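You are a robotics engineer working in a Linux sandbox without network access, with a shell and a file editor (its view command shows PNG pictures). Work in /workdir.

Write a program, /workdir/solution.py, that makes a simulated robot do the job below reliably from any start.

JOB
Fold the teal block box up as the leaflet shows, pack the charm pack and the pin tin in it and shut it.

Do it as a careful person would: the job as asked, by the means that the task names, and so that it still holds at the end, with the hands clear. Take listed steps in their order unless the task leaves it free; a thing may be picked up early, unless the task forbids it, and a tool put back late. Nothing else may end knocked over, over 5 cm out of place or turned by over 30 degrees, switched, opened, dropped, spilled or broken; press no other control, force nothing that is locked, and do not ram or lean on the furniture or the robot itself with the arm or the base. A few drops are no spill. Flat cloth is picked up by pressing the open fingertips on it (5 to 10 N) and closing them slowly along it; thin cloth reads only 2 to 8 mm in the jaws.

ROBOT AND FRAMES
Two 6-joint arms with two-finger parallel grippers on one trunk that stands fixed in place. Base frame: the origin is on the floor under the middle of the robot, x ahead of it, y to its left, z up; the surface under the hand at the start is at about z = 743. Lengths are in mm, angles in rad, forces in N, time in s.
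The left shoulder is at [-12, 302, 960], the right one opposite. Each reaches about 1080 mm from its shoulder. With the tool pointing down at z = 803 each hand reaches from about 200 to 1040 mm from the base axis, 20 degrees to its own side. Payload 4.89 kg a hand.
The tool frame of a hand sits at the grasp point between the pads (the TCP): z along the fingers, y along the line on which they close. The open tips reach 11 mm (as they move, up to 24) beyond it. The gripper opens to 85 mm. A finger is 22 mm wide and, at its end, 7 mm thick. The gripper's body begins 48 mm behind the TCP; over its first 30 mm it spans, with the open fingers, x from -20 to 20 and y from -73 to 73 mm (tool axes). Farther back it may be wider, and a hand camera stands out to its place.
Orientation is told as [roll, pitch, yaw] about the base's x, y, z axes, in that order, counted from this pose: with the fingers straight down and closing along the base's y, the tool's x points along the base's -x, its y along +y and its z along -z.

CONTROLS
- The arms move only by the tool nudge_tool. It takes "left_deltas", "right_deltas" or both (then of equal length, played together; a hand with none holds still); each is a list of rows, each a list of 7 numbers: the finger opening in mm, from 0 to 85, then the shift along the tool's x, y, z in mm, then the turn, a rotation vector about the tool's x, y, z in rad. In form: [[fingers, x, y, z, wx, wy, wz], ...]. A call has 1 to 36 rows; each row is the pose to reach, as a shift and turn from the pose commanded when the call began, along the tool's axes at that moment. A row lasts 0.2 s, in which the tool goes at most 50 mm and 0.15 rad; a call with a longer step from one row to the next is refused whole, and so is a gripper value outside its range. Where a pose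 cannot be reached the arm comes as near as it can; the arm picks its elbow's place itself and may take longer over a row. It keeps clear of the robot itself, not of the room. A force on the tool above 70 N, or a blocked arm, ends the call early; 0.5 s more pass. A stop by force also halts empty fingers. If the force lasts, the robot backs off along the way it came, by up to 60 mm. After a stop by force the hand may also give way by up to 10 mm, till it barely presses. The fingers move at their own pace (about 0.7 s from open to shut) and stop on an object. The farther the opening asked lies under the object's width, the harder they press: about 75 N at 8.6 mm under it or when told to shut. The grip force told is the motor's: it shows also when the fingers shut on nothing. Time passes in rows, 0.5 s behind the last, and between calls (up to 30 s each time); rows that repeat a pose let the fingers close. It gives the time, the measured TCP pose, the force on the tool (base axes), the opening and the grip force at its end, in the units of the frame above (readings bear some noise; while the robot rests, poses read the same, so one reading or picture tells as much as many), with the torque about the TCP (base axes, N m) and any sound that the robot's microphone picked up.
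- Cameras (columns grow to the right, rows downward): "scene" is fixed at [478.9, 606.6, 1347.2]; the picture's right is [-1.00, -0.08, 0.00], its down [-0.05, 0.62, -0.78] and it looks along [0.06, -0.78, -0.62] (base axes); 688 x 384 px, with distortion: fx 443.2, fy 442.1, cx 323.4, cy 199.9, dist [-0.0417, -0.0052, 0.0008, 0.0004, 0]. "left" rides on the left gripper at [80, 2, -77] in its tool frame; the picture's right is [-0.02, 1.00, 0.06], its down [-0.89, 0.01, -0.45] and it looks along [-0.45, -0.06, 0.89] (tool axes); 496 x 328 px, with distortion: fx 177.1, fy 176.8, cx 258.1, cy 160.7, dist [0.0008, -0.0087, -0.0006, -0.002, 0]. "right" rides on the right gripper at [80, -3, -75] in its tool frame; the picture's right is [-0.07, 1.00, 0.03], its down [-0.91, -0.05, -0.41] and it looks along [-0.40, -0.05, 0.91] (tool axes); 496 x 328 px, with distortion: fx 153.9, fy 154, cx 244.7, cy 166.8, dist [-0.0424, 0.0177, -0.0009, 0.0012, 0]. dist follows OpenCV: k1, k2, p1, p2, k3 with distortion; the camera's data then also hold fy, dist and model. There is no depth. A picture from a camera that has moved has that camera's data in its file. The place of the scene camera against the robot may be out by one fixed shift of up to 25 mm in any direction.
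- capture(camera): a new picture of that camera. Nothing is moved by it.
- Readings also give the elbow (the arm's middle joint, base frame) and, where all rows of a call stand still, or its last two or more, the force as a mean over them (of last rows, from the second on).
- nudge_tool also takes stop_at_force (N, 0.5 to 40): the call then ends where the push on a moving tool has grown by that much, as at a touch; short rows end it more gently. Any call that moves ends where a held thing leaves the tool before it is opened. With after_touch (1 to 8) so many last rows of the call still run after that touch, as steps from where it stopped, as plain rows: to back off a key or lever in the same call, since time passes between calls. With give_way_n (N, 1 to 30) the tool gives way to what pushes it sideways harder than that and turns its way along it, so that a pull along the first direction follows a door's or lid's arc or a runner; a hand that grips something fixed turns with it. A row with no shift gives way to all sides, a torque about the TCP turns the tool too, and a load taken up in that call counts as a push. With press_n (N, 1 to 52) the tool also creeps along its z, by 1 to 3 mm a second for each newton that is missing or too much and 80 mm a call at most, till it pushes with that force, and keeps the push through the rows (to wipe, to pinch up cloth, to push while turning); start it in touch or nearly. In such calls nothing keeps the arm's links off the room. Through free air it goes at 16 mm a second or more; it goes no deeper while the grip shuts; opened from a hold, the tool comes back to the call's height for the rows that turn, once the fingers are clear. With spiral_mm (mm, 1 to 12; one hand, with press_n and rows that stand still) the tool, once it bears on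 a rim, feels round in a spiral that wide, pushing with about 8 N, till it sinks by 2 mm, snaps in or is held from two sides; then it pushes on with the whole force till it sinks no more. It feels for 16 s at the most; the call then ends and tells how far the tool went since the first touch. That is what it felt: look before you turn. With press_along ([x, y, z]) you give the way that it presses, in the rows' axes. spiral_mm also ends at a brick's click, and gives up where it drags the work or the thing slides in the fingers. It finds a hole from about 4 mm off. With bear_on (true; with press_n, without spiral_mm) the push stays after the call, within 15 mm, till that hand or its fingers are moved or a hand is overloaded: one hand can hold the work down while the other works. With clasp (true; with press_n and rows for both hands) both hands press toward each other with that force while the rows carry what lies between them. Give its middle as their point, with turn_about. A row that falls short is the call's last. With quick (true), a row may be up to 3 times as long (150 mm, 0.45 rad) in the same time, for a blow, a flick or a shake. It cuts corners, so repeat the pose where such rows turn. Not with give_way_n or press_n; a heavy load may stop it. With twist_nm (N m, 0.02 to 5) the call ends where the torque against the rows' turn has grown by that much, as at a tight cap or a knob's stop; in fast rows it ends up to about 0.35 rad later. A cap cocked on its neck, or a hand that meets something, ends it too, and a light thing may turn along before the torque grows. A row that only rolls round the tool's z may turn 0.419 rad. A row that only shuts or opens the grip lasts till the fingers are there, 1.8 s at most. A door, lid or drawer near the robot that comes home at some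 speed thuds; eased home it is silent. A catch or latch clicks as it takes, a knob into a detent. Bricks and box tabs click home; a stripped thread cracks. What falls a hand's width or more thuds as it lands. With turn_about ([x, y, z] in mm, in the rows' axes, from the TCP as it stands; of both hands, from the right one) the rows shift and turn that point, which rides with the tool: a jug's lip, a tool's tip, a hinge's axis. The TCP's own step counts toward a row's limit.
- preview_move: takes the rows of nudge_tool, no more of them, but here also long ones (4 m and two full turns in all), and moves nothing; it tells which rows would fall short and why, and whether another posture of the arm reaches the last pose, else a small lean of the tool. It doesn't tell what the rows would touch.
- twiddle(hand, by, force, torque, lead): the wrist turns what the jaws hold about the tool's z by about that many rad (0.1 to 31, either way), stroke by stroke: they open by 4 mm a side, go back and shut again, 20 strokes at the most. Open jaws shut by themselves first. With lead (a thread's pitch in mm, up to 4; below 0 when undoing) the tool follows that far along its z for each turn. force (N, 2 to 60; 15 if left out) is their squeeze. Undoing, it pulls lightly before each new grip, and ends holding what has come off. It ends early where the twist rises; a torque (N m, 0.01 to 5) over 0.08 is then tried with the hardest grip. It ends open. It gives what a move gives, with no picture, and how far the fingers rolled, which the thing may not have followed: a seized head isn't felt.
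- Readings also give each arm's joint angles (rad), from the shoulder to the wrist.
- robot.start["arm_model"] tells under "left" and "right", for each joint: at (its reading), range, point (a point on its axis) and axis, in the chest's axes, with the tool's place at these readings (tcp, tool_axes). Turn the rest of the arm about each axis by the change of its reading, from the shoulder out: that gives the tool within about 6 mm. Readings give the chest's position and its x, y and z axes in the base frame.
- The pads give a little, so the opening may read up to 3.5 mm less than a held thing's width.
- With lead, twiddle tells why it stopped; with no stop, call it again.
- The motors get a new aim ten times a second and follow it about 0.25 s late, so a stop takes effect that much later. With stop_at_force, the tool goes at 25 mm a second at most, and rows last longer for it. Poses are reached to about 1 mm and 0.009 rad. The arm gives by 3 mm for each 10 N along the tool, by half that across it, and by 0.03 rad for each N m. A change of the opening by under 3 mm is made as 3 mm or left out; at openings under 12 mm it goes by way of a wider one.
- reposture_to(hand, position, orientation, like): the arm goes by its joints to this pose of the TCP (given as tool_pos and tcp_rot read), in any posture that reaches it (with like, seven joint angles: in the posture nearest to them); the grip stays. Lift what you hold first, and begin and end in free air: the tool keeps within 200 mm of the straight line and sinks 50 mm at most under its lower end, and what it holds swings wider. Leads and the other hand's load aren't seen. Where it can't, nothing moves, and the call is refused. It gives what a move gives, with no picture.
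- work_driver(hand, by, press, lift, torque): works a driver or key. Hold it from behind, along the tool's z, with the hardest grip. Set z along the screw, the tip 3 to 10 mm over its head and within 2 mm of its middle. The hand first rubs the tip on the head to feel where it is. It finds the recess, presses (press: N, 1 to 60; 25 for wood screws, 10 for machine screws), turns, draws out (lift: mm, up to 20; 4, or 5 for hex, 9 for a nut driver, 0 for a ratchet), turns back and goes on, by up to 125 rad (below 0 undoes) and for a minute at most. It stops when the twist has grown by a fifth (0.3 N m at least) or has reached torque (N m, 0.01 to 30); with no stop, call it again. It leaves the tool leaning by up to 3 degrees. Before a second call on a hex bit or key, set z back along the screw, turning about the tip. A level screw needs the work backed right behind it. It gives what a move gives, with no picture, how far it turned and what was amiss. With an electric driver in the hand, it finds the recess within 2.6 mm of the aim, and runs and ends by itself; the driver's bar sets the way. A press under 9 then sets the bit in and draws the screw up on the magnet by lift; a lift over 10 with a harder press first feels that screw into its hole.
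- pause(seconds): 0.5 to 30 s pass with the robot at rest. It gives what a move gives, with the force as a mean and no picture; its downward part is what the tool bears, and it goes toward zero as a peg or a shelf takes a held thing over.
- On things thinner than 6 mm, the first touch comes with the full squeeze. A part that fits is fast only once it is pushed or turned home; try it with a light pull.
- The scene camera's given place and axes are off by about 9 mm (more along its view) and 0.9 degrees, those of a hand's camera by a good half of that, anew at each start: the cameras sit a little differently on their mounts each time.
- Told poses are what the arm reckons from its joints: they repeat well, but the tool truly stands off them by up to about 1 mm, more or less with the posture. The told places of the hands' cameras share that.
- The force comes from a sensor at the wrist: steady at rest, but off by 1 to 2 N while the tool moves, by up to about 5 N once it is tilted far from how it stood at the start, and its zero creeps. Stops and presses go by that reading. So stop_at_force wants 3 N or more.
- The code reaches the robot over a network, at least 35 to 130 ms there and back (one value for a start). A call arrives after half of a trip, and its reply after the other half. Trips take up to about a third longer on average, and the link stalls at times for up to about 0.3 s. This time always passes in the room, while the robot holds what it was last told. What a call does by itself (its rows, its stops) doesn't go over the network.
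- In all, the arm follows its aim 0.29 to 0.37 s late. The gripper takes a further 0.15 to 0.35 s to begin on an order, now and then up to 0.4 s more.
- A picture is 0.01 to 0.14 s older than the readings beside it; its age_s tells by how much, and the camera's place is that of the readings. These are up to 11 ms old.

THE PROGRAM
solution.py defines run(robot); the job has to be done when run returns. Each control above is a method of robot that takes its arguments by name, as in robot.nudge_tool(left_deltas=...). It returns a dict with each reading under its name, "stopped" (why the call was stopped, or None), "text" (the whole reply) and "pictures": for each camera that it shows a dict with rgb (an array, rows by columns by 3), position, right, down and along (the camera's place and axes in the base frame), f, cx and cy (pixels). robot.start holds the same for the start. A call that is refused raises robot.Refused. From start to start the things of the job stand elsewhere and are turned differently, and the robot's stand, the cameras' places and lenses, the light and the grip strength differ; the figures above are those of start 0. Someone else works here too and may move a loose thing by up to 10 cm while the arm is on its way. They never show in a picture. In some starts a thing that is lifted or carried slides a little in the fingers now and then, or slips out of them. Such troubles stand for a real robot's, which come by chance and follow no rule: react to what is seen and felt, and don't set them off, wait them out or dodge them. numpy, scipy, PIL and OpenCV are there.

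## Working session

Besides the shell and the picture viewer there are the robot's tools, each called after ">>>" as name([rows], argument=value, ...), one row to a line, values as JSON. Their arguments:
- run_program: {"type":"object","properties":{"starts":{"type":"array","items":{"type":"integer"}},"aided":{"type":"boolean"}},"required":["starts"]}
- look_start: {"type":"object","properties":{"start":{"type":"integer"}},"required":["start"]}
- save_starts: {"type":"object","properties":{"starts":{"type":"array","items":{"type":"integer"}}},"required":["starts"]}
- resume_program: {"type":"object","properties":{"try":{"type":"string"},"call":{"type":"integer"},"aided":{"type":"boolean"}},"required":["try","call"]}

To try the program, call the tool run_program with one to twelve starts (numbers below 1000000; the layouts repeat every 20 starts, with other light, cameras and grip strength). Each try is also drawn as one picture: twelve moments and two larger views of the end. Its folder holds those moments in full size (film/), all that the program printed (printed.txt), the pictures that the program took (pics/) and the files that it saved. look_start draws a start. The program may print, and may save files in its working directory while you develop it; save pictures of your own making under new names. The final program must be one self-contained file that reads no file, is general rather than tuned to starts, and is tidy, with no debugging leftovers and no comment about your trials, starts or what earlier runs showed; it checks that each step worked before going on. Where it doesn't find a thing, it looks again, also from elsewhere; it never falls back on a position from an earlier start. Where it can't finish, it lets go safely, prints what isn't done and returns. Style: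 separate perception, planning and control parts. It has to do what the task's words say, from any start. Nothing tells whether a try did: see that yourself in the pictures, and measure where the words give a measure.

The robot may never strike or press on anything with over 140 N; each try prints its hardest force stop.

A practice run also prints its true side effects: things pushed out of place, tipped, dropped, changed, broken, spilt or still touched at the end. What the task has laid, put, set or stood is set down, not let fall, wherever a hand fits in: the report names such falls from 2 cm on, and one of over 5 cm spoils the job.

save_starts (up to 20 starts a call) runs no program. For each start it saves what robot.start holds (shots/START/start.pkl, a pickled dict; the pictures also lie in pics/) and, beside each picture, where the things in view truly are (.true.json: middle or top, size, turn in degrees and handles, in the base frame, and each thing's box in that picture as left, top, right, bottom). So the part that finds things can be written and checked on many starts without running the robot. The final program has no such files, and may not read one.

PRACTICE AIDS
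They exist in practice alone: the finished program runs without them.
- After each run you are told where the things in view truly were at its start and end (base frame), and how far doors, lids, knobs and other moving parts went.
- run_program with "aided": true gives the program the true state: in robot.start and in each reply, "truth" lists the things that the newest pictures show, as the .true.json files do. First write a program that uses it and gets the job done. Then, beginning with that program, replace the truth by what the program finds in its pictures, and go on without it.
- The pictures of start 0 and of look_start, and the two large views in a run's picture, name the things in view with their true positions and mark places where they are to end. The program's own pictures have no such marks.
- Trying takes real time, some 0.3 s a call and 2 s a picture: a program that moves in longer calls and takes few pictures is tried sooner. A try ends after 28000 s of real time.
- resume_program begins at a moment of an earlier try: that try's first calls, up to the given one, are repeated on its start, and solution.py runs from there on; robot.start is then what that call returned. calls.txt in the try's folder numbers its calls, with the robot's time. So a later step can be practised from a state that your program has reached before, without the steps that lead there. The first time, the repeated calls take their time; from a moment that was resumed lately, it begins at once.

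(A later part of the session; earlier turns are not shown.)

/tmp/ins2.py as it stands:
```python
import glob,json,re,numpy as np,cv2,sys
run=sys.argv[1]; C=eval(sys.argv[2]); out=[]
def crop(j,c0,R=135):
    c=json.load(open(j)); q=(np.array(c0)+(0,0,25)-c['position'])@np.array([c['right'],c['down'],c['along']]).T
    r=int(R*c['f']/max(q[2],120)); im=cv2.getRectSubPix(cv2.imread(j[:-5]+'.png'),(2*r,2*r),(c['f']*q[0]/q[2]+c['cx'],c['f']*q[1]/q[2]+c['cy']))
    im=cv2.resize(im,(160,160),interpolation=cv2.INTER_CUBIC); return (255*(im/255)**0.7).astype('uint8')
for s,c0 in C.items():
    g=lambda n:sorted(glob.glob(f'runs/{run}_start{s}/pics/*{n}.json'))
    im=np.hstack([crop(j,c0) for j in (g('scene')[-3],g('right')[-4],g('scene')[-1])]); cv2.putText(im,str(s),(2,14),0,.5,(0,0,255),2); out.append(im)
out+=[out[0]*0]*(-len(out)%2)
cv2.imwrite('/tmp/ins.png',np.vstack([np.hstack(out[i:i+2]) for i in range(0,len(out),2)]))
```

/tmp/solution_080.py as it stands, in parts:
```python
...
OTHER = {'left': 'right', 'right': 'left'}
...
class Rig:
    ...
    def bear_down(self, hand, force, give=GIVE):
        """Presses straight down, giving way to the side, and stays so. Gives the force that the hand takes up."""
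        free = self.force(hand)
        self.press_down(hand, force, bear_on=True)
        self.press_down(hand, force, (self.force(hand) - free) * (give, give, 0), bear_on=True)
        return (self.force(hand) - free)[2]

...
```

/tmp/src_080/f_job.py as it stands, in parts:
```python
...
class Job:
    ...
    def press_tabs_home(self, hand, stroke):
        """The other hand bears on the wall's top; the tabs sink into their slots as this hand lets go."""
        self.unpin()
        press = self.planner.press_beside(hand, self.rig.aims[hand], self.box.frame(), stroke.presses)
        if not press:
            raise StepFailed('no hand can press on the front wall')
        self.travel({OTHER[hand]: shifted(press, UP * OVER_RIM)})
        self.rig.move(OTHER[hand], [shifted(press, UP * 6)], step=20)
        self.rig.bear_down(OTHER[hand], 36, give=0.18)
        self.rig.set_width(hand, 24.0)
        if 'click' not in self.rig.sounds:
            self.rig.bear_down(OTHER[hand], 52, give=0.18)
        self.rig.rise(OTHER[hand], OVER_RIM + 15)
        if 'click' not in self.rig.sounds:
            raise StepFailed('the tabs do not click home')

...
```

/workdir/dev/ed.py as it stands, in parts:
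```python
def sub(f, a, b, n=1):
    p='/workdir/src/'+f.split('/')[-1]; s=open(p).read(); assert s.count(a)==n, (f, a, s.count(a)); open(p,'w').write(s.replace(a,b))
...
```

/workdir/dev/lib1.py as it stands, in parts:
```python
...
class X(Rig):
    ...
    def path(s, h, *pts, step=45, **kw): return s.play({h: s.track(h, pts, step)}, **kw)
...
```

View /tmp/ins.png

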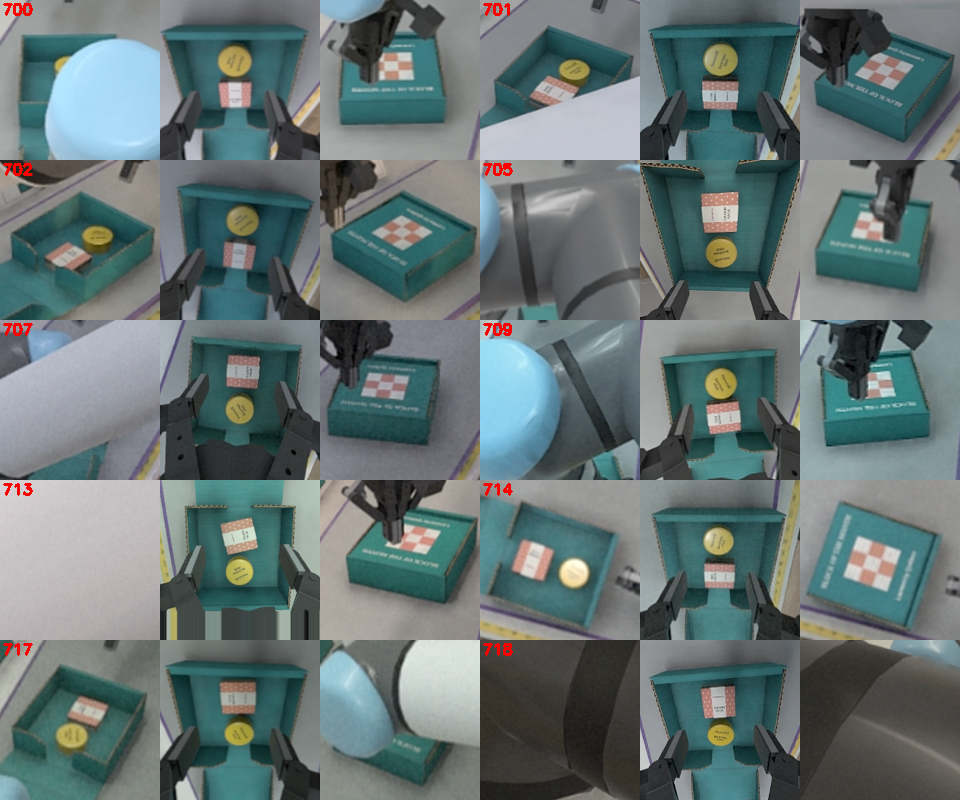

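>>> run_program(starts=[703,704,706,708,710,711,712,715,716,719])

```text
start 703: the program ran to its end; ended at 582 s after 354 calls; force stops 0; side effects: none; picture: runs/081_start703/film.png
truly, at the start (base frame, mm): teal block box middle [669.0, 243.0, 752.0], turned 38.0 degrees; charm pack middle [778.0, -13.0, 760.0], turned -152.0 degrees; teal block box inside top [668.0, 244.0, 754.0], turned 38.0 degrees; pin tin middle [986.0, 73.0, 763.0], turned 17.0 degrees; teal block box lid middle [533.0, 417.0, 752.0], turned to 0.0 degrees (shut 90.0, open 0.0); teal block box right lid wing middle [608.0, 480.0, 752.0], turned to 0.0 degrees (shut 90.0, open 0.0); teal block box back wall middle [600.0, 332.0, 752.0], turned to -0.0 degrees (shut 90.0, open 0.0); teal block box lid flap middle [470.0, 499.0, 752.0], turned to 0.0 degrees (shut 90.0, open 0.0); teal block box left lid wing middle [454.0, 360.0, 752.0], turned to 0.0 degrees (shut 90.0, open 0.0); teal block box right back ear middle [685.0, 398.0, 752.0], turned to 0.0 degrees (shut 90.0, open 0.0); teal block box left back ear middle [515.0, 265.0, 752.0], turned to 0.0 degrees (shut 90.0, open 0.0); teal block box left front ear middle [654.0, 88.0, 752.0], turned to -0.0 degrees (shut 90.0, open 0.0); teal block box right side middle [755.0, 309.0, 752.0], turned to -0.0 degrees (shut 90.0, open 0.0); purple-edged project board middle [713.0, 241.0, 746.0], turned -53.0 degrees; teal block box left side middle [584.0, 176.0, 752.0], turned to -0.0 degrees (shut 90.0, open 0.0); block box leaflet middle [915.0, 510.0, 875.0], turned -57.0 degrees
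truly, at the end (base frame, mm): teal block box middle [674.0, 242.0, 752.0], turned 37.0 degrees; teal block box wall top middle [724.0, 176.0, 805.0], turned to 93.5 degrees (shut 90.0, open 0.0); teal block box back wall middle [621.0, 313.0, 779.0], turned to 87.8 degrees (shut 90.0, open 0.0); teal block box front wall middle [726.0, 173.0, 779.0], turned to 89.5 degrees (shut 90.0, open 0.0); teal block box left back ear middle [582.0, 278.0, 779.0], turned to 89.5 degrees (shut 90.0, open 0.0); teal block box left front ear middle [682.0, 144.0, 779.0], turned to 89.6 degrees (shut 90.0, open 0.0); teal block box inner wall middle [722.0, 179.0, 779.0], turned to 85.7 degrees (shut 90.0, open 0.0); teal block box lid flap middle [719.0, 182.0, 777.0], turned to 85.2 degrees (shut 90.0, open 0.0); teal block box lid middle [670.0, 248.0, 802.0], turned to 94.5 degrees (shut 90.0, open 0.0); teal block box left lid wing middle [611.0, 201.0, 782.0], turned to 96.5 degrees (shut 90.0, open 0.0); teal block box left side middle [609.0, 194.0, 779.0], turned to 89.9 degrees (shut 90.0, open 0.0); purple-edged project board middle [715.0, 243.0, 746.0], turned -54.0 degrees; teal block box right side middle [739.0, 291.0, 779.0], turned to 89.9 degrees (shut 90.0, open 0.0); block box leaflet middle [915.0, 510.0, 875.0], turned -57.0 degrees
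truly, parts that move: teal block box lid turns from 90 (shut) to 0 (open) degrees: 0 at the start, -1.6 to 94.6 on the way, 94.5 at the end; teal block box right lid wing turns from 90 (shut) to 0 (open) degrees: 0 at the start, 0 to 172 on the way, 96.8 at the end; teal block box back wall turns from 90 (shut) to 0 (open) degrees: -0 at the start, -1.7 to 90.5 on the way, 87.8 at the end; teal block box lid flap turns from 90 (shut) to 0 (open) degrees: 0 at the start, 0 to 114.6 on the way, 85.2 at the end; teal block box left lid wing turns from 90 (shut) to 0 (open) degrees: 0 at the start, 0 to 172 on the way, 96.5 at the end; teal block box right back ear turns from 90 (shut) to 0 (open) degrees: 0 at the start, -78.8 to 167.7 on the way, 90.1 at the end; teal block box left back ear turns from 90 (shut) to 0 (open) degrees: 0 at the start, -78.8 to 167.9 on the way, 89.5 at the end; teal block box left front ear turns from 90 (shut) to 0 (open) degrees: -0 at the start, -78.9 to 170.5 on the way, 89.6 at the end
The box is folded, packed and shut.

start 704: the program ran to its end; ended at 537 s after 347 calls; force stops 0; side effects: none; picture: runs/081_start704/film.png
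truly, at the start (base frame, mm): teal block box middle [724.0, 28.0, 741.0], turned 10.0 degrees; charm pack middle [825.0, -290.0, 749.0], turned -15.0 degrees; teal block box inside top [724.0, 30.0, 742.0], turned 10.0 degrees; pin tin middle [859.0, -159.0, 752.0], turned 29.0 degrees; teal block box left lid wing middle [588.0, 232.0, 741.0], turned to 0.0 degrees (shut 90.0, open 0.0); teal block box lid middle [684.0, 246.0, 741.0], turned to 0.0 degrees (shut 90.0, open 0.0); teal block box left back ear middle [598.0, 119.0, 741.0], turned to 0.0 degrees (shut 90.0, open 0.0); teal block box back wall middle [704.0, 140.0, 741.0], turned to -0.0 degrees (shut 90.0, open 0.0); teal block box lid flap middle [666.0, 347.0, 741.0], turned to 0.0 degrees (shut 90.0, open 0.0); teal block box right lid wing middle [780.0, 267.0, 741.0], turned to 0.0 degrees (shut 90.0, open 0.0); teal block box left side middle [618.0, 9.0, 741.0], turned to -0.0 degrees (shut 90.0, open 0.0); teal block box right back ear middle [810.0, 158.0, 741.0], turned to 0.0 degrees (shut 90.0, open 0.0); purple-edged project board middle [721.0, 30.0, 735.0], turned -87.0 degrees; teal block box left front ear middle [638.0, -102.0, 741.0], turned to -0.0 degrees (shut 90.0, open 0.0); teal block box right side middle [831.0, 48.0, 741.0], turned to -0.0 degrees (shut 90.0, open 0.0); teal block box inner wall middle [755.0, -142.0, 741.0], turned to -0.0 degrees (shut 90.0, open 0.0)
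truly, at the end (base frame, mm): teal block box middle [747.0, 26.0, 741.0], turned -2.0 degrees; teal block box wall top middle [744.0, -57.0, 795.0], turned to 82.0 degrees (shut 90.0, open 0.0); teal block box front wall middle [744.0, -61.0, 768.0], turned to 89.5 degrees (shut 90.0, open 0.0); teal block box left back ear middle [699.0, 111.0, 768.0], turned to 90.6 degrees (shut 90.0, open 0.0); teal block box back wall middle [751.0, 113.0, 768.0], turned to 88.6 degrees (shut 90.0, open 0.0); teal block box inner wall middle [744.0, -54.0, 769.0], turned to 97.1 degrees (shut 90.0, open 0.0); teal block box lid middle [748.0, 32.0, 791.0], turned to 93.8 degrees (shut 90.0, open 0.0); teal block box left lid wing middle [673.0, 33.0, 770.0], turned to 95.8 degrees (shut 90.0, open 0.0); teal block box left side middle [666.0, 29.0, 768.0], turned to 89.6 degrees (shut 90.0, open 0.0); teal block box right side middle [829.0, 22.0, 768.0], turned to 89.9 degrees (shut 90.0, open 0.0); purple-edged project board middle [722.0, 31.0, 735.0], turned -87.0 degrees; block box leaflet middle [1047.0, -41.0, 863.0], turned -89.0 degrees
truly, parts that move: teal block box left lid wing turns from 90 (shut) to 0 (open) degrees: 0 at the start, 0 to 172 on the way, 95.8 at the end; teal block box lid turns from 90 (shut) to 0 (open) degrees: 0 at the start, -1.6 to 93.8 on the way, 93.8 at the end; teal block box left back ear turns from 90 (shut) to 0 (open) degrees: 0 at the start, -78.8 to 166.9 on the way, 90.6 at the end; teal block box back wall turns from 90 (shut) to 0 (open) degrees: -0 at the start, -0.6 to 90.6 on the way, 88.6 at the end; teal block box lid flap turns from 90 (shut) to 0 (open) degrees: 0 at the start, 0 to 106.2 on the way, 86.2 at the end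; teal block box right lid wing turns from 90 (shut) to 0 (open) degrees: 0 at the start, 0 to 172 on the way, 95.9 at the end; teal block box left side turns from 90 (shut) to 0 (open) degrees: -0 at the start, -0 to 162.1 on the way, 89.6 at the end; teal block box right back ear turns from 90 (shut) to 0 (open) degrees: 0 at the start, -78.9 to 168.1 on the way, 97.5 at the end
The box is folded, packed and shut.

start 706: the program ran to its end; ended at 547 s after 363 calls; force stops 0; side effects: none; picture: runs/081_start706/film.png
truly, at the start (base frame, mm): teal block box middle [692.0, 136.0, 759.0], turned 41.0 degrees; charm pack middle [902.0, -16.0, 768.0], turned 112.0 degrees; teal block box inside top [691.0, 137.0, 760.0], turned 41.0 degrees; pin tin middle [987.0, -62.0, 770.0], turned -91.0 degrees; teal block box left lid wing middle [471.0, 242.0, 759.0], turned to 0.0 degrees (shut 90.0, open 0.0); teal block box left back ear middle [537.0, 150.0, 759.0], turned to 0.0 degrees (shut 90.0, open 0.0); teal block box lid middle [548.0, 303.0, 759.0], turned to 0.0 degrees (shut 90.0, open 0.0); teal block box back wall middle [618.0, 221.0, 759.0], turned to -0.0 degrees (shut 90.0, open 0.0); teal block box lid flap middle [480.0, 381.0, 759.0], turned to -0.0 degrees (shut 90.0, open 0.0); teal block box right lid wing middle [619.0, 370.0, 759.0], turned to 0.0 degrees (shut 90.0, open 0.0); teal block box left side middle [611.0, 65.0, 759.0], turned to -0.0 degrees (shut 90.0, open 0.0); teal block box right back ear middle [700.0, 292.0, 759.0], turned to 0.0 degrees (shut 90.0, open 0.0); teal block box left front ear middle [684.0, -20.0, 759.0], turned to -0.0 degrees (shut 90.0, open 0.0); teal block box right side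 middle [774.0, 207.0, 759.0], turned to -0.0 degrees (shut 90.0, open 0.0); purple-edged project board middle [784.0, 117.0, 753.0], turned -51.0 degrees; teal block box front wall middle [766.0, 50.0, 759.0], turned to -0.0 degrees (shut 90.0, open 0.0)
truly, at the end (base frame, mm): teal block box middle [695.0, 130.0, 759.0], turned 39.0 degrees; teal block box inside top [694.0, 131.0, 760.0], turned 39.0 degrees; teal block box wall top middle [748.0, 65.0, 812.0], turned to 91.0 degrees (shut 90.0, open 0.0); teal block box front wall middle [750.0, 63.0, 786.0], turned to 89.5 degrees (shut 90.0, open 0.0); teal block box back wall middle [640.0, 198.0, 786.0], turned to 87.8 degrees (shut 90.0, open 0.0); teal block box inner wall middle [746.0, 68.0, 786.0], turned to 88.2 degrees (shut 90.0, open 0.0); teal block box left back ear middle [602.0, 161.0, 786.0], turned to 89.6 degrees (shut 90.0, open 0.0); teal block box lid flap middle [743.0, 72.0, 783.0], turned to 85.2 degrees (shut 90.0, open 0.0); teal block box lid middle [691.0, 135.0, 809.0], turned to 94.5 degrees (shut 90.0, open 0.0); purple-edged project board middle [787.0, 118.0, 753.0], turned -52.0 degrees; teal block box left lid wing middle [634.0, 86.0, 788.0], turned to 95.6 degrees (shut 90.0, open 0.0); teal block box left side middle [632.0, 78.0, 786.0], turned to 89.7 degrees (shut 90.0, open 0.0); teal block box right side middle [758.0, 182.0, 786.0], turned to 89.7 degrees (shut 90.0, open 0.0)
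truly, parts that move: teal block box left lid wing turns from 90 (shut) to 0 (open) degrees: 0 at the start, -0.3 to 172 on the way, 95.6 at the end; teal block box left back ear turns from 90 (shut) to 0 (open) degrees: 0 at the start, -78.9 to 166.5 on the way, 89.6 at the end; teal block box lid turns from 90 (shut) to 0 (open) degrees: 0 at the start, -1.8 to 94.6 on the way, 94.5 at the end; teal block box back wall turns from 90 (shut) to 0 (open) degrees: -0 at the start, -0.6 to 90.5 on the way, 87.8 at the end; teal block box lid flap turns from 90 (shut) to 0 (open) degrees: -0 at the start, -0 to 107.1 on the way, 85.2 at the end; teal block box right lid wing turns from 90 (shut) to 0 (open) degrees: 0 at the start, 0 to 172 on the way, 95.6 at the end; teal block box left side turns from 90 (shut) to 0 (open) degrees: -0 at the start, -0.1 to 162 on the way, 89.7 at the end; teal block box right back ear turns from 90 (shut) to 0 (open) degrees: 0 at the start, -78.9 to 167.6 on the way, 91.1 at the end
The box is folded, packed and shut.

start 708: the program ran to its end; ended at 555 s after 353 calls; force stops 0; side effects: none; picture: runs/081_start708/film.png
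truly, at the start (base frame, mm): teal block box middle [666.0, 201.0, 756.0], turned -165.0 degrees; charm pack middle [910.0, -82.0, 764.0], turned 135.0 degrees; teal block box inside top [666.0, 200.0, 757.0], turned -165.0 degrees; pin tin middle [916.0, -184.0, 763.0], turned -139.0 degrees; teal block box inner wall middle [620.0, 368.0, 756.0], turned to 0.0 degrees (shut 90.0, open 0.0); teal block box wall top middle [628.0, 340.0, 756.0], turned to 0.0 degrees (shut 90.0, open 0.0); teal block box front wall middle [636.0, 311.0, 756.0], turned to -0.0 degrees (shut 90.0, open 0.0); teal block box lid flap middle [751.0, -112.0, 756.0], turned to 0.0 degrees (shut 90.0, open 0.0); teal block box right front ear middle [532.0, 282.0, 756.0], turned to -0.0 degrees (shut 90.0, open 0.0); teal block box left front ear middle [740.0, 338.0, 756.0], turned to -0.0 degrees (shut 90.0, open 0.0); teal block box right lid wing middle [630.0, -41.0, 756.0], turned to 0.0 degrees (shut 90.0, open 0.0); teal block box lid middle [724.0, -12.0, 756.0], turned to 0.0 degrees (shut 90.0, open 0.0); teal block box right side middle [561.0, 173.0, 756.0], turned to -0.0 degrees (shut 90.0, open 0.0); teal block box left side middle [770.0, 230.0, 756.0], turned to -0.0 degrees (shut 90.0, open 0.0); teal block box left lid wing middle [819.0, 10.0, 756.0], turned to 0.0 degrees (shut 90.0, open 0.0); purple-edged project board middle [697.0, 138.0, 750.0], turned -57.0 degrees
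truly, at the end (base frame, mm): teal block box wall top middle [651.0, 287.0, 809.0], turned to 91.4 degrees (shut 90.0, open 0.0); teal block box right front ear middle [601.0, 273.0, 783.0], turned to 89.6 degrees (shut 90.0, open 0.0); teal block box back wall middle [698.0, 122.0, 783.0], turned to 87.9 degrees (shut 90.0, open 0.0); teal block box front wall middle [651.0, 290.0, 783.0], turned to 89.5 degrees (shut 90.0, open 0.0); teal block box inner wall middle [652.0, 283.0, 783.0], turned to 87.9 degrees (shut 90.0, open 0.0); teal block box lid flap middle [654.0, 279.0, 780.0], turned to 85.4 degrees (shut 90.0, open 0.0); teal block box lid middle [676.0, 200.0, 806.0], turned to 94.4 degrees (shut 90.0, open 0.0); purple-edged project board middle [702.0, 140.0, 750.0], turned -57.0 degrees; teal block box right side middle [595.0, 184.0, 783.0], turned to 89.7 degrees (shut 90.0, open 0.0); teal block box right lid wing middle [603.0, 182.0, 785.0], turned to 96.6 degrees (shut 90.0, open 0.0); teal block box left side middle [753.0, 229.0, 783.0], turned to 89.7 degrees (shut 90.0, open 0.0); block box leaflet middle [966.0, 312.0, 878.0], turned -55.0 degrees
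truly, parts that move: teal block box inner wall turns from 90 (shut) to 0 (open) degrees: 0 at the start, 0 to 108.4 on the way, 87.9 at the end; teal block box wall top turns from 90 (shut) to 0 (open) degrees: 0 at the start, -0.2 to 91.5 on the way, 91.4 at the end; teal block box front wall turns from 90 (shut) to 0 (open) degrees: -0 at the start, -0 to 90.5 on the way, 89.5 at the end; teal block box lid flap turns from 90 (shut) to 0 (open) degrees: 0 at the start, 0 to 108.6 on the way, 85.4 at the end; teal block box right front ear turns from 90 (shut) to 0 (open) degrees: -0 at the start, -78.9 to 167.4 on the way, 89.6 at the end; teal block box left front ear turns from 90 (shut) to 0 (open) degrees: -0 at the start, -78.9 to 167.8 on the way, 89.6 at the end; teal block box right lid wing turns from 90 (shut) to 0 (open) degrees: 0 at the start, 0 to 172 on the way, 96.6 at the end; teal block box lid turns from 90 (shut) to 0 (open) degrees: 0 at the start, -1.6 to 94.5 on the way, 94.4 at the end
The box is folded, packed and shut.

start 710: the program ran to its end; ended at 542 s after 346 calls; force stops 0; side effects: none; picture: runs/081_start710/film.png
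truly, at the start (base frame, mm): teal block box middle [730.0, 186.0, 753.0], turned 37.0 degrees; charm pack middle [751.0, -103.0, 762.0], turned 174.0 degrees; teal block box inside top [729.0, 187.0, 755.0], turned 37.0 degrees; pin tin middle [881.0, -150.0, 764.0], turned 164.0 degrees; teal block box lid middle [597.0, 362.0, 753.0], turned to 0.0 degrees (shut 90.0, open 0.0); teal block box right lid wing middle [673.0, 424.0, 753.0], turned to 0.0 degrees (shut 90.0, open 0.0); teal block box back wall middle [662.0, 276.0, 753.0], turned to -0.0 degrees (shut 90.0, open 0.0); teal block box left lid wing middle [517.0, 306.0, 753.0], turned to 0.0 degrees (shut 90.0, open 0.0); teal block box lid flap middle [534.0, 444.0, 753.0], turned to 0.0 degrees (shut 90.0, open 0.0); teal block box right back ear middle [749.0, 341.0, 753.0], turned to 0.0 degrees (shut 90.0, open 0.0); teal block box left back ear middle [576.0, 210.0, 753.0], turned to 0.0 degrees (shut 90.0, open 0.0); purple-edged project board middle [733.0, 184.0, 747.0], turned -58.0 degrees; teal block box left front ear middle [712.0, 31.0, 753.0], turned to -0.0 degrees (shut 90.0, open 0.0); teal block box right side middle [817.0, 251.0, 753.0], turned to -0.0 degrees (shut 90.0, open 0.0); teal block box left side middle [644.0, 120.0, 753.0], turned to -0.0 degrees (shut 90.0, open 0.0); teal block box inner wall middle [835.0, 48.0, 753.0], turned to -0.0 degrees (shut 90.0, open 0.0)
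truly, at the end (base frame, mm): teal block box middle [736.0, 188.0, 753.0], turned 36.0 degrees; teal block box inside top [735.0, 190.0, 755.0], turned 36.0 degrees; teal block box wall top middle [785.0, 121.0, 806.0], turned to 94.4 degrees (shut 90.0, open 0.0); teal block box front wall middle [787.0, 118.0, 780.0], turned to 89.5 degrees (shut 90.0, open 0.0); teal block box back wall middle [684.0, 259.0, 780.0], turned to 87.8 degrees (shut 90.0, open 0.0); teal block box inner wall middle [783.0, 124.0, 780.0], turned to 84.8 degrees (shut 90.0, open 0.0); teal block box lid flap middle [780.0, 128.0, 778.0], turned to 85.2 degrees (shut 90.0, open 0.0); teal block box left back ear middle [644.0, 225.0, 780.0], turned to 89.5 degrees (shut 90.0, open 0.0); teal block box lid middle [731.0, 194.0, 803.0], turned to 94.5 degrees (shut 90.0, open 0.0); teal block box left side middle [670.0, 140.0, 780.0], turned to 89.7 degrees (shut 90.0, open 0.0); teal block box left lid wing middle [673.0, 148.0, 782.0], turned to 96.1 degrees (shut 90.0, open 0.0); teal block box right side middle [801.0, 236.0, 780.0], turned to 89.7 degrees (shut 90.0, open 0.0); purple-edged project board middle [734.0, 185.0, 747.0], turned -58.0 degrees; block box leaflet middle [1079.0, 221.0, 876.0], turned -61.0 degrees
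truly, parts that move: teal block box lid turns from 90 (shut) to 0 (open) degrees: 0 at the start, -1.6 to 94.6 on the way, 94.5 at the end; teal block box right lid wing turns from 90 (shut) to 0 (open) degrees: 0 at the start, 0 to 172 on the way, 96.1 at the end; teal block box back wall turns from 90 (shut) to 0 (open) degrees: -0 at the start, -0.3 to 90.6 on the way, 87.8 at the end; teal block box left lid wing turns from 90 (shut) to 0 (open) degrees: 0 at the start, 0 to 172 on the way, 96.1 at the end; teal block box lid flap turns from 90 (shut) to 0 (open) degrees: 0 at the start, 0 to 114.4 on the way, 85.2 at the end; teal block box right back ear turns from 90 (shut) to 0 (open) degrees: 0 at the start, -78.9 to 166.4 on the way, 91.9 at the end; teal block box left back ear turns from 90 (shut) to 0 (open) degrees: 0 at the start, -78.8 to 166.7 on the way, 89.5 at the end; teal block box left front ear turns from 90 (shut) to 0 (open) degrees: -0 at the start, -78.9 to 168.6 on the way, 89.6 at the end
The box is folded, packed and shut.

start 711: the program ran to its end; ended at 589 s after 384 calls; force stops 2, the hardest at 70 N; side effects: none; picture: runs/081_start711/film.png
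truly, at the start (base frame, mm): teal block box middle [507.0, 154.0, 746.0], turned -3.0 degrees; charm pack middle [487.0, -188.0, 755.0], turned 178.0 degrees; teal block box inside top [507.0, 156.0, 747.0], turned -3.0 degrees; pin tin middle [685.0, -144.0, 755.0], turned 133.0 degrees; block box leaflet middle [788.0, 259.0, 868.0], turned -79.0 degrees; teal block box right lid wing middle [617.0, 374.0, 746.0], turned to 0.0 degrees (shut 90.0, open 0.0); teal block box right back ear middle [621.0, 261.0, 746.0], turned to 0.0 degrees (shut 90.0, open 0.0); teal block box lid middle [519.0, 375.0, 746.0], turned to 0.0 degrees (shut 90.0, open 0.0); teal block box back wall middle [513.0, 267.0, 746.0], turned to -0.0 degrees (shut 90.0, open 0.0); teal block box lid flap middle [525.0, 478.0, 746.0], turned to 0.0 degrees (shut 90.0, open 0.0); teal block box right side middle [615.0, 149.0, 746.0], turned to -0.0 degrees (shut 90.0, open 0.0); teal block box left lid wing middle [422.0, 384.0, 746.0], turned to 0.0 degrees (shut 90.0, open 0.0); purple-edged project board middle [508.0, 158.0, 740.0], turned -74.0 degrees; teal block box left back ear middle [405.0, 272.0, 746.0], turned to 0.0 degrees (shut 90.0, open 0.0); teal block box inner wall middle [498.0, -18.0, 746.0], turned to -0.0 degrees (shut 90.0, open 0.0); teal block box left side middle [399.0, 160.0, 746.0], turned to -0.0 degrees (shut 90.0, open 0.0)
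truly, at the end (base frame, mm): teal block box wall top middle [477.0, 51.0, 799.0], turned to 94.3 degrees (shut 90.0, open 0.0); teal block box front wall middle [477.0, 48.0, 773.0], turned to 89.5 degrees (shut 90.0, open 0.0); teal block box inner wall middle [477.0, 55.0, 772.0], turned to 84.9 degrees (shut 90.0, open 0.0); teal block box lid flap middle [478.0, 59.0, 770.0], turned to 85.2 degrees (shut 90.0, open 0.0); teal block box back wall middle [488.0, 222.0, 773.0], turned to 87.8 degrees (shut 90.0, open 0.0); teal block box lid middle [483.0, 141.0, 796.0], turned to 94.5 degrees (shut 90.0, open 0.0); teal block box left lid wing middle [408.0, 144.0, 775.0], turned to 95.9 degrees (shut 90.0, open 0.0); teal block box left side middle [401.0, 140.0, 773.0], turned to 89.7 degrees (shut 90.0, open 0.0); teal block box right side middle [564.0, 129.0, 773.0], turned to 89.7 degrees (shut 90.0, open 0.0); purple-edged project board middle [512.0, 158.0, 740.0], turned -74.0 degrees; block box leaflet middle [790.0, 259.0, 868.0], turned -79.0 degrees
truly, parts that move: teal block box right lid wing turns from 90 (shut) to 0 (open) degrees: 0 at the start, 0 to 172 on the way, 95.9 at the end; teal block box right back ear turns from 90 (shut) to 0 (open) degrees: 0 at the start, -78.9 to 167.1 on the way, 89.5 at the end; teal block box lid turns from 90 (shut) to 0 (open) degrees: 0 at the start, -1.5 to 94.6 on the way, 94.5 at the end; teal block box back wall turns from 90 (shut) to 0 (open) degrees: -0 at the start, -0.3 to 90.5 on the way, 87.8 at the end; teal block box lid flap turns from 90 (shut) to 0 (open) degrees: 0 at the start, -0.1 to 110.1 on the way, 85.2 at the end; teal block box right side turns from 90 (shut) to 0 (open) degrees: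 -0 at the start, -0 to 161.6 on the way, 89.7 at the end; teal block box left lid wing turns from 90 (shut) to 0 (open) degrees: 0 at the start, 0 to 172 on the way, 95.9 at the end; teal block box left back ear turns from 90 (shut) to 0 (open) degrees: 0 at the start, -78.8 to 169.2 on the way, 90 at the end
The box is folded, packed and shut.

start 712: the program ran to its end; ended at 519 s after 358 calls; force stops 0; side effects: none; picture: runs/081_start712/film.png
truly, at the start (base frame, mm): teal block box middle [402.0, -70.0, 749.0], turned 8.0 degrees; charm pack middle [370.0, -352.0, 758.0], turned 82.0 degrees; teal block box inside top [402.0, -68.0, 751.0], turned 8.0 degrees; pin tin middle [563.0, -297.0, 760.0], turned -71.0 degrees; block box leaflet middle [751.0, -106.0, 871.0], turned -86.0 degrees; teal block box right side middle [509.0, -54.0, 749.0], turned to -0.0 degrees (shut 90.0, open 0.0); teal block box right back ear middle [493.0, 57.0, 749.0], turned to 0.0 degrees (shut 90.0, open 0.0); teal block box inner wall middle [427.0, -240.0, 749.0], turned to 0.0 degrees (shut 90.0, open 0.0); teal block box right front ear middle [525.0, -166.0, 749.0], turned to -0.0 degrees (shut 90.0, open 0.0); teal block box wall top middle [423.0, -211.0, 749.0], turned to -0.0 degrees (shut 90.0, open 0.0); purple-edged project board middle [418.0, -104.0, 743.0], turned -87.0 degrees; teal block box back wall middle [386.0, 42.0, 749.0], turned to -0.0 degrees (shut 90.0, open 0.0); teal block box left front ear middle [312.0, -196.0, 749.0], turned to -0.0 degrees (shut 90.0, open 0.0); teal block box right lid wing middle [467.0, 167.0, 749.0], turned to 0.0 degrees (shut 90.0, open 0.0); teal block box front wall middle [419.0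, -182.0, 749.0], turned to -0.0 degrees (shut 90.0, open 0.0); teal block box lid middle [371.0, 149.0, 749.0], turned to 0.0 degrees (shut 90.0, open 0.0)
truly, at the end (base frame, mm): teal block box wall top middle [414.0, -157.0, 802.0], turned to 89.0 degrees (shut 90.0, open 0.0); teal block box back wall middle [392.0, 13.0, 776.0], turned to 87.8 degrees (shut 90.0, open 0.0); teal block box front wall middle [415.0, -160.0, 776.0], turned to 89.5 degrees (shut 90.0, open 0.0); teal block box left front ear middle [362.0, -163.0, 776.0], turned to 89.6 degrees (shut 90.0, open 0.0); teal block box inner wall middle [414.0, -153.0, 776.0], turned to 90.2 degrees (shut 90.0, open 0.0); teal block box left back ear middle [340.0, 2.0, 776.0], turned to 89.5 degrees (shut 90.0, open 0.0); teal block box lid flap middle [413.0, -148.0, 774.0], turned to 85.3 degrees (shut 90.0, open 0.0); teal block box lid middle [402.0, -67.0, 799.0], turned to 94.5 degrees (shut 90.0, open 0.0); teal block box left side middle [322.0, -84.0, 776.0], turned to 89.7 degrees (shut 90.0, open 0.0); teal block box left lid wing middle [328.0, -79.0, 778.0], turned to 95.5 degrees (shut 90.0, open 0.0); purple-edged project board middle [419.0, -105.0, 743.0], turned -87.0 degrees; teal block box right side middle [484.0, -63.0, 776.0], turned to 89.7 degrees (shut 90.0, open 0.0); block box leaflet middle [751.0, -106.0, 871.0], turned -86.0 degrees
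truly, parts that move: teal block box right side turns from 90 (shut) to 0 (open) degrees: -0 at the start, -0 to 161.8 on the way, 89.7 at the end; teal block box right back ear turns from 90 (shut) to 0 (open) degrees: 0 at the start, -78.9 to 167.4 on the way, 89.5 at the end; teal block box inner wall turns from 90 (shut) to 0 (open) degrees: 0 at the start, 0 to 110.4 on the way, 90.2 at the end; teal block box right front ear turns from 90 (shut) to 0 (open) degrees: -0 at the start, -78.9 to 168.3 on the way, 89.6 at the end; teal block box wall top turns from 90 (shut) to 0 (open) degrees: -0 at the start, -0 to 89.5 on the way, 89 at the end; teal block box back wall turns from 90 (shut) to 0 (open) degrees: -0 at the start, -1.4 to 90.5 on the way, 87.8 at the end; teal block box left front ear turns from 90 (shut) to 0 (open) degrees: -0 at the start, -78.9 to 167.2 on the way, 89.6 at the end; teal block box right lid wing turns from 90 (shut) to 0 (open) degrees: 0 at the start, 0 to 172 on the way, 95.6 at the end
The box is folded, packed and shut.

start 715: the program ran to its end; ended at 579 s after 367 calls; force stops 0; side effects: none; picture: runs/081_start715/film.png
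truly, at the start (base frame, mm): teal block box middle [511.0, 192.0, 743.0], turned 2.0 degrees; charm pack middle [510.0, -233.0, 751.0], turned 3.0 degrees; teal block box inside top [511.0, 194.0, 744.0], turned 2.0 degrees; pin tin middle [701.0, -90.0, 753.0], turned -110.0 degrees; teal block box right back ear middle [614.0, 309.0, 743.0], turned to 0.0 degrees (shut 90.0, open 0.0); teal block box right lid wing middle [599.0, 421.0, 743.0], turned to 0.0 degrees (shut 90.0, open 0.0); teal block box back wall middle [506.0, 305.0, 743.0], turned to -0.0 degrees (shut 90.0, open 0.0); teal block box lid middle [502.0, 413.0, 743.0], turned to -0.0 degrees (shut 90.0, open 0.0); teal block box inner wall middle [518.0, 20.0, 743.0], turned to 0.0 degrees (shut 90.0, open 0.0); teal block box right side middle [619.0, 197.0, 743.0], turned to -0.0 degrees (shut 90.0, open 0.0); teal block box lid flap middle [497.0, 517.0, 743.0], turned to -0.0 degrees (shut 90.0, open 0.0); teal block box wall top middle [516.0, 49.0, 743.0], turned to -0.0 degrees (shut 90.0, open 0.0); teal block box left lid wing middle [404.0, 413.0, 743.0], turned to 0.0 degrees (shut 90.0, open 0.0); teal block box left back ear middle [398.0, 300.0, 743.0], turned to 0.0 degrees (shut 90.0, open 0.0); teal block box right front ear middle [623.0, 84.0, 743.0], turned to -0.0 degrees (shut 90.0, open 0.0); teal block box front wall middle [515.0, 79.0, 743.0], turned to -0.0 degrees (shut 90.0, open 0.0)
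truly, at the end (base frame, mm): teal block box wall top middle [515.0, 107.0, 796.0], turned to 92.9 degrees (shut 90.0, open 0.0); teal block box left back ear middle [455.0, 272.0, 770.0], turned to 89.5 degrees (shut 90.0, open 0.0); teal block box front wall middle [516.0, 104.0, 770.0], turned to 89.5 degrees (shut 90.0, open 0.0); teal block box back wall middle [507.0, 278.0, 770.0], turned to 87.8 degrees (shut 90.0, open 0.0); teal block box inner wall middle [515.0, 111.0, 769.0], turned to 86.3 degrees (shut 90.0, open 0.0); teal block box lid flap middle [515.0, 116.0, 767.0], turned to 85.3 degrees (shut 90.0, open 0.0); teal block box lid middle [511.0, 198.0, 793.0], turned to 94.5 degrees (shut 90.0, open 0.0); purple-edged project board middle [554.0, 120.0, 737.0], turned -77.0 degrees; teal block box left lid wing middle [437.0, 192.0, 772.0], turned to 96.8 degrees (shut 90.0, open 0.0); teal block box left side middle [430.0, 187.0, 770.0], turned to 89.7 degrees (shut 90.0, open 0.0); teal block box right side middle [593.0, 195.0, 770.0], turned to 89.7 degrees (shut 90.0, open 0.0); block box leaflet middle [877.0, 111.0, 865.0], turned -84.0 degrees
truly, parts that move: teal block box right back ear turns from 90 (shut) to 0 (open) degrees: 0 at the start, -78.9 to 168.4 on the way, 90 at the end; teal block box right lid wing turns from 90 (shut) to 0 (open) degrees: 0 at the start, 0 to 172 on the way, 96.7 at the end; teal block box back wall turns from 90 (shut) to 0 (open) degrees: -0 at the start, -1 to 90.5 on the way, 87.8 at the end; teal block box lid turns from 90 (shut) to 0 (open) degrees: -0 at the start, -1.4 to 94.5 on the way, 94.5 at the end; teal block box inner wall turns from 90 (shut) to 0 (open) degrees: 0 at the start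, 0 to 110.6 on the way, 86.3 at the end; teal block box right side turns from 90 (shut) to 0 (open) degrees: -0 at the start, -0 to 161.8 on the way, 89.7 at the end; teal block box lid flap turns from 90 (shut) to 0 (open) degrees: -0 at the start, -0 to 107.3 on the way, 85.3 at the end; teal block box wall top turns from 90 (shut) to 0 (open) degrees: -0 at the start, -0 to 93.8 on the way, 92.9 at the end
The box is folded, packed and shut.

start 716: the program ran to its end; ended at 553 s after 358 calls; force stops 1, the hardest at 70 N; side effects: none; picture: runs/081_start716/film.png
truly, at the start (base frame, mm): teal block box middle [721.0, 154.0, 760.0], turned 53.0 degrees; charm pack middle [834.0, -107.0, 769.0], turned -121.0 degrees; teal block box inside top [720.0, 155.0, 762.0], turned 53.0 degrees; pin tin middle [889.0, -145.0, 771.0], turned 176.0 degrees; teal block box lid middle [545.0, 288.0, 760.0], turned to 0.0 degrees (shut 90.0, open 0.0); teal block box left lid wing middle [483.0, 212.0, 760.0], turned to 0.0 degrees (shut 90.0, open 0.0); teal block box lid flap middle [462.0, 350.0, 760.0], turned to 0.0 degrees (shut 90.0, open 0.0); teal block box right lid wing middle [601.0, 368.0, 760.0], turned to 0.0 degrees (shut 90.0, open 0.0); teal block box back wall middle [631.0, 223.0, 760.0], turned to -0.0 degrees (shut 90.0, open 0.0); teal block box left front ear middle [745.0, 0.0, 760.0], turned to -0.0 degrees (shut 90.0, open 0.0); teal block box left back ear middle [566.0, 136.0, 760.0], turned to 0.0 degrees (shut 90.0, open 0.0); teal block box right back ear middle [696.0, 308.0, 760.0], turned to 0.0 degrees (shut 90.0, open 0.0); teal block box left side middle [656.0, 68.0, 760.0], turned to -0.0 degrees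 (shut 90.0, open 0.0); purple-edged project board middle [715.0, 153.0, 754.0], turned -53.0 degrees; teal block box right side middle [786.0, 241.0, 760.0], turned to -0.0 degrees (shut 90.0, open 0.0); teal block box wall top middle [835.0, 68.0, 760.0], turned to -0.0 degrees (shut 90.0, open 0.0)
truly, at the end (base frame, mm): teal block box inside top [736.0, 153.0, 762.0], turned 49.0 degrees; teal block box wall top middle [800.0, 97.0, 813.0], turned to 93.2 degrees (shut 90.0, open 0.0); teal block box back wall middle [671.0, 209.0, 787.0], turned to 87.8 degrees (shut 90.0, open 0.0); teal block box front wall middle [803.0, 95.0, 787.0], turned to 89.5 degrees (shut 90.0, open 0.0); teal block box inner wall middle [797.0, 100.0, 787.0], turned to 86.1 degrees (shut 90.0, open 0.0); teal block box lid flap middle [794.0, 103.0, 785.0], turned to 85.2 degrees (shut 90.0, open 0.0); teal block box lid middle [732.0, 156.0, 810.0], turned to 94.5 degrees (shut 90.0, open 0.0); teal block box left side middle [683.0, 90.0, 787.0], turned to 89.7 degrees (shut 90.0, open 0.0); teal block box left lid wing middle [685.0, 98.0, 789.0], turned to 96.1 degrees (shut 90.0, open 0.0); teal block box right side middle [790.0, 214.0, 787.0], turned to 89.7 degrees (shut 90.0, open 0.0); purple-edged project board middle [717.0, 153.0, 754.0], turned -53.0 degrees; block box leaflet middle [977.0, 364.0, 882.0], turned -57.0 degrees
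truly, parts that move: teal block box lid turns from 90 (shut) to 0 (open) degrees: 0 at the start, -0.4 to 94.6 on the way, 94.5 at the end; teal block box left lid wing turns from 90 (shut) to 0 (open) degrees: 0 at the start, 0 to 172 on the way, 96.1 at the end; teal block box lid flap turns from 90 (shut) to 0 (open) degrees: 0 at the start, 0 to 106.6 on the way, 85.2 at the end; teal block box right lid wing turns from 90 (shut) to 0 (open) degrees: 0 at the start, 0 to 172 on the way, 96.2 at the end; teal block box back wall turns from 90 (shut) to 0 (open) degrees: -0 at the start, -2.3 to 90.5 on the way, 87.8 at the end; teal block box left front ear turns from 90 (shut) to 0 (open) degrees: -0 at the start, -78.8 to 167.3 on the way, 89.6 at the end; teal block box left back ear turns from 90 (shut) to 0 (open) degrees: 0 at the start, -78.8 to 167.9 on the way, 89.5 at the end; teal block box right back ear turns from 90 (shut) to 0 (open) degrees: 0 at the start, -78.8 to 167.3 on the way, 89.5 at the end
The box is folded, packed and shut.

start 719: the program ran to its end; ended at 549 s after 362 calls; force stops 0; side effects: none; picture: runs/081_start719/film.png
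truly, at the start (base frame, mm): teal block box middle [723.0, 76.0, 749.0], turned -3.0 degrees; charm pack middle [799.0, -296.0, 757.0], turned 170.0 degrees; teal block box inside top [724.0, 78.0, 751.0], turned -3.0 degrees; pin tin middle [763.0, -180.0, 760.0], turned 139.0 degrees; teal block box left back ear middle [621.0, 194.0, 749.0], turned to 0.0 degrees (shut 90.0, open 0.0); teal block box left lid wing middle [637.0, 306.0, 749.0], turned to 0.0 degrees (shut 90.0, open 0.0); teal block box back wall middle [729.0, 189.0, 749.0], turned to -0.0 degrees (shut 90.0, open 0.0); teal block box lid middle [735.0, 297.0, 749.0], turned to 0.0 degrees (shut 90.0, open 0.0); teal block box left side middle [615.0, 82.0, 749.0], turned to -0.0 degrees (shut 90.0, open 0.0); teal block box lid flap middle [740.0, 401.0, 749.0], turned to 0.0 degrees (shut 90.0, open 0.0); purple-edged project board middle [720.0, 81.0, 743.0], turned -84.0 degrees; teal block box right lid wing middle [832.0, 296.0, 749.0], turned to 0.0 degrees (shut 90.0, open 0.0); teal block box inner wall middle [715.0, -96.0, 749.0], turned to 0.0 degrees (shut 90.0, open 0.0); teal block box right back ear middle [837.0, 183.0, 749.0], turned to 0.0 degrees (shut 90.0, open 0.0); teal block box left front ear middle [610.0, -31.0, 749.0], turned to -0.0 degrees (shut 90.0, open 0.0); teal block box wall top middle [716.0, -67.0, 749.0], turned to -0.0 degrees (shut 90.0, open 0.0)
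truly, at the end (base frame, mm): teal block box wall top middle [710.0, -19.0, 802.0], turned to 93.6 degrees (shut 90.0, open 0.0); teal block box front wall middle [710.0, -23.0, 776.0], turned to 89.5 degrees (shut 90.0, open 0.0); teal block box inner wall middle [711.0, -16.0, 776.0], turned to 85.7 degrees (shut 90.0, open 0.0); teal block box lid flap middle [711.0, -11.0, 774.0], turned to 85.2 degrees (shut 90.0, open 0.0); teal block box back wall middle [724.0, 151.0, 776.0], turned to 87.8 degrees (shut 90.0, open 0.0); teal block box lid middle [717.0, 71.0, 799.0], turned to 94.5 degrees (shut 90.0, open 0.0); teal block box left lid wing middle [643.0, 74.0, 779.0], turned to 96.4 degrees (shut 90.0, open 0.0); teal block box left side middle [636.0, 70.0, 776.0], turned to 89.8 degrees (shut 90.0, open 0.0); teal block box right side middle [798.0, 58.0, 776.0], turned to 89.8 degrees (shut 90.0, open 0.0); purple-edged project board middle [724.0, 82.0, 743.0], turned -84.0 degrees; block box leaflet middle [1095.0, 14.0, 872.0], turned -85.0 degrees
truly, parts that move: teal block box left back ear turns from 90 (shut) to 0 (open) degrees: 0 at the start, -78.9 to 169.5 on the way, 89.5 at the end; teal block box left lid wing turns from 90 (shut) to 0 (open) degrees: 0 at the start, 0 to 172 on the way, 96.4 at the end; teal block box back wall turns from 90 (shut) to 0 (open) degrees: -0 at the start, -0.6 to 90.5 on the way, 87.8 at the end; teal block box lid turns from 90 (shut) to 0 (open) degrees: 0 at the start, -1.5 to 94.6 on the way, 94.5 at the end; teal block box left side turns from 90 (shut) to 0 (open) degrees: -0 at the start, -0 to 162.1 on the way, 89.8 at the end; teal block box lid flap turns from 90 (shut) to 0 (open) degrees: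 0 at the start, 0 to 109 on the way, 85.2 at the end; teal block box right lid wing turns from 90 (shut) to 0 (open) degrees: 0 at the start, 0 to 172 on the way, 96.3 at the end; teal block box inner wall turns from 90 (shut) to 0 (open) degrees: 0 at the start, 0 to 109.7 on the way, 85.7 at the end
The box is folded, packed and shut.
```

```bash
cd /workdir; python3 /tmp/ins2.py 081 "{703:(674,242,752),704:(747,26,741),706:(695,130,759),708:(674,206,756),710:(736,188,753),711:(483,135,746),712:(403,-73,749),715:(511,191,743),716:(737,152,760),719:(717,64,749)}"; cmp solution.py /tmp/solution_080.py && cmp solution.py runs/081_start719/solution.py && echo same; grep -nE "open\(|pickle|truth|\.json|imwrite|runs/|start [0-9]" solution.py; grep -n "print(" solution.py; wc -l solution.py; python3 - <<'E'
import re
for s in (711,716,715):
    L=[l.split() for l in open(f'/workdir/runs/081_start{s}/calls.txt')]
    k=''.join('c' if l[-1]=='capture' else 'n' for l in L)
    print(s,' '.join(str(len(x)) for x in re.split('c+',k)))
E
```

```text
same
1430:            if self.is_gripping(hand, 12) and self.is_held_open(hand, 2.5):
1438:    def is_held_open(self, hand, by=1.0):
1821:        if not self.rig.is_held_open(hand):
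1905:            print(f'Could not {name}: {reason}.')
1906:            print('Not done: ' + '; '.join(name for name, _ in steps[index:]) + '.')
1908:    print('The box is folded, packed and shut.')
1908 solution.py
711 0 1 1 5 16 2 18 2 7 3 7 2 7 3 7 17 19 2 13 2 12 1 9 1 9 1 16 3 16 7 2 1 11 4 2 12 4 1 6 12 0
716 0 1 1 5 16 2 16 3 7 5 2 7 3 7 3 19 16 2 14 2 10 2 16 2 17 2 10 2 1 1 10 4 1 12 4 2 6 11 0
715 0 1 1 5 10 14 2 16 3 7 3 7 2 7 3 7 16 26 2 14 2 10 2 18 2 15 6 2 1 11 4 1 13 4 1 6 12 0
```

View /tmp/ins.png

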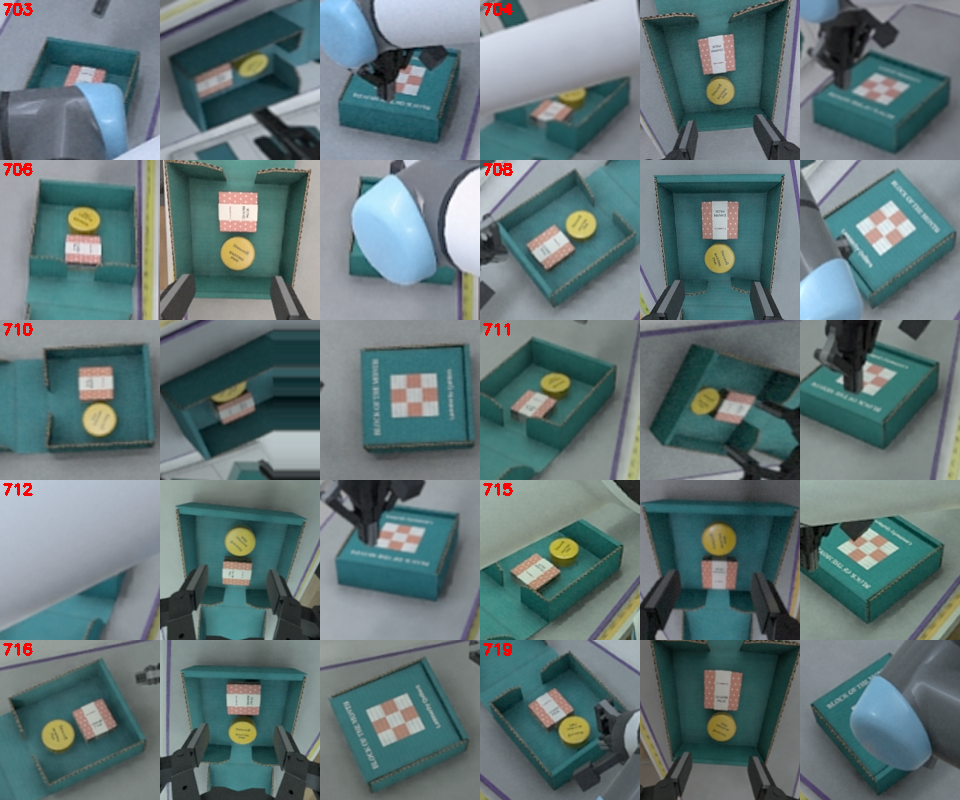

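```bash
cd /workdir
python3 - <<'E'
import sys; sys.path.insert(0,'dev')
from ed import sub
sub('src/f_job.py','''        if 'click' not in self.rig.sounds:
            self.rig.bear_down(OTHER[hand], 52, give=0.18)
''','''        self.rig.bear_down(OTHER[hand], 50, give=0.18)
''')
E
python3 dev/build.py last=10
```

```text
(no output)
```

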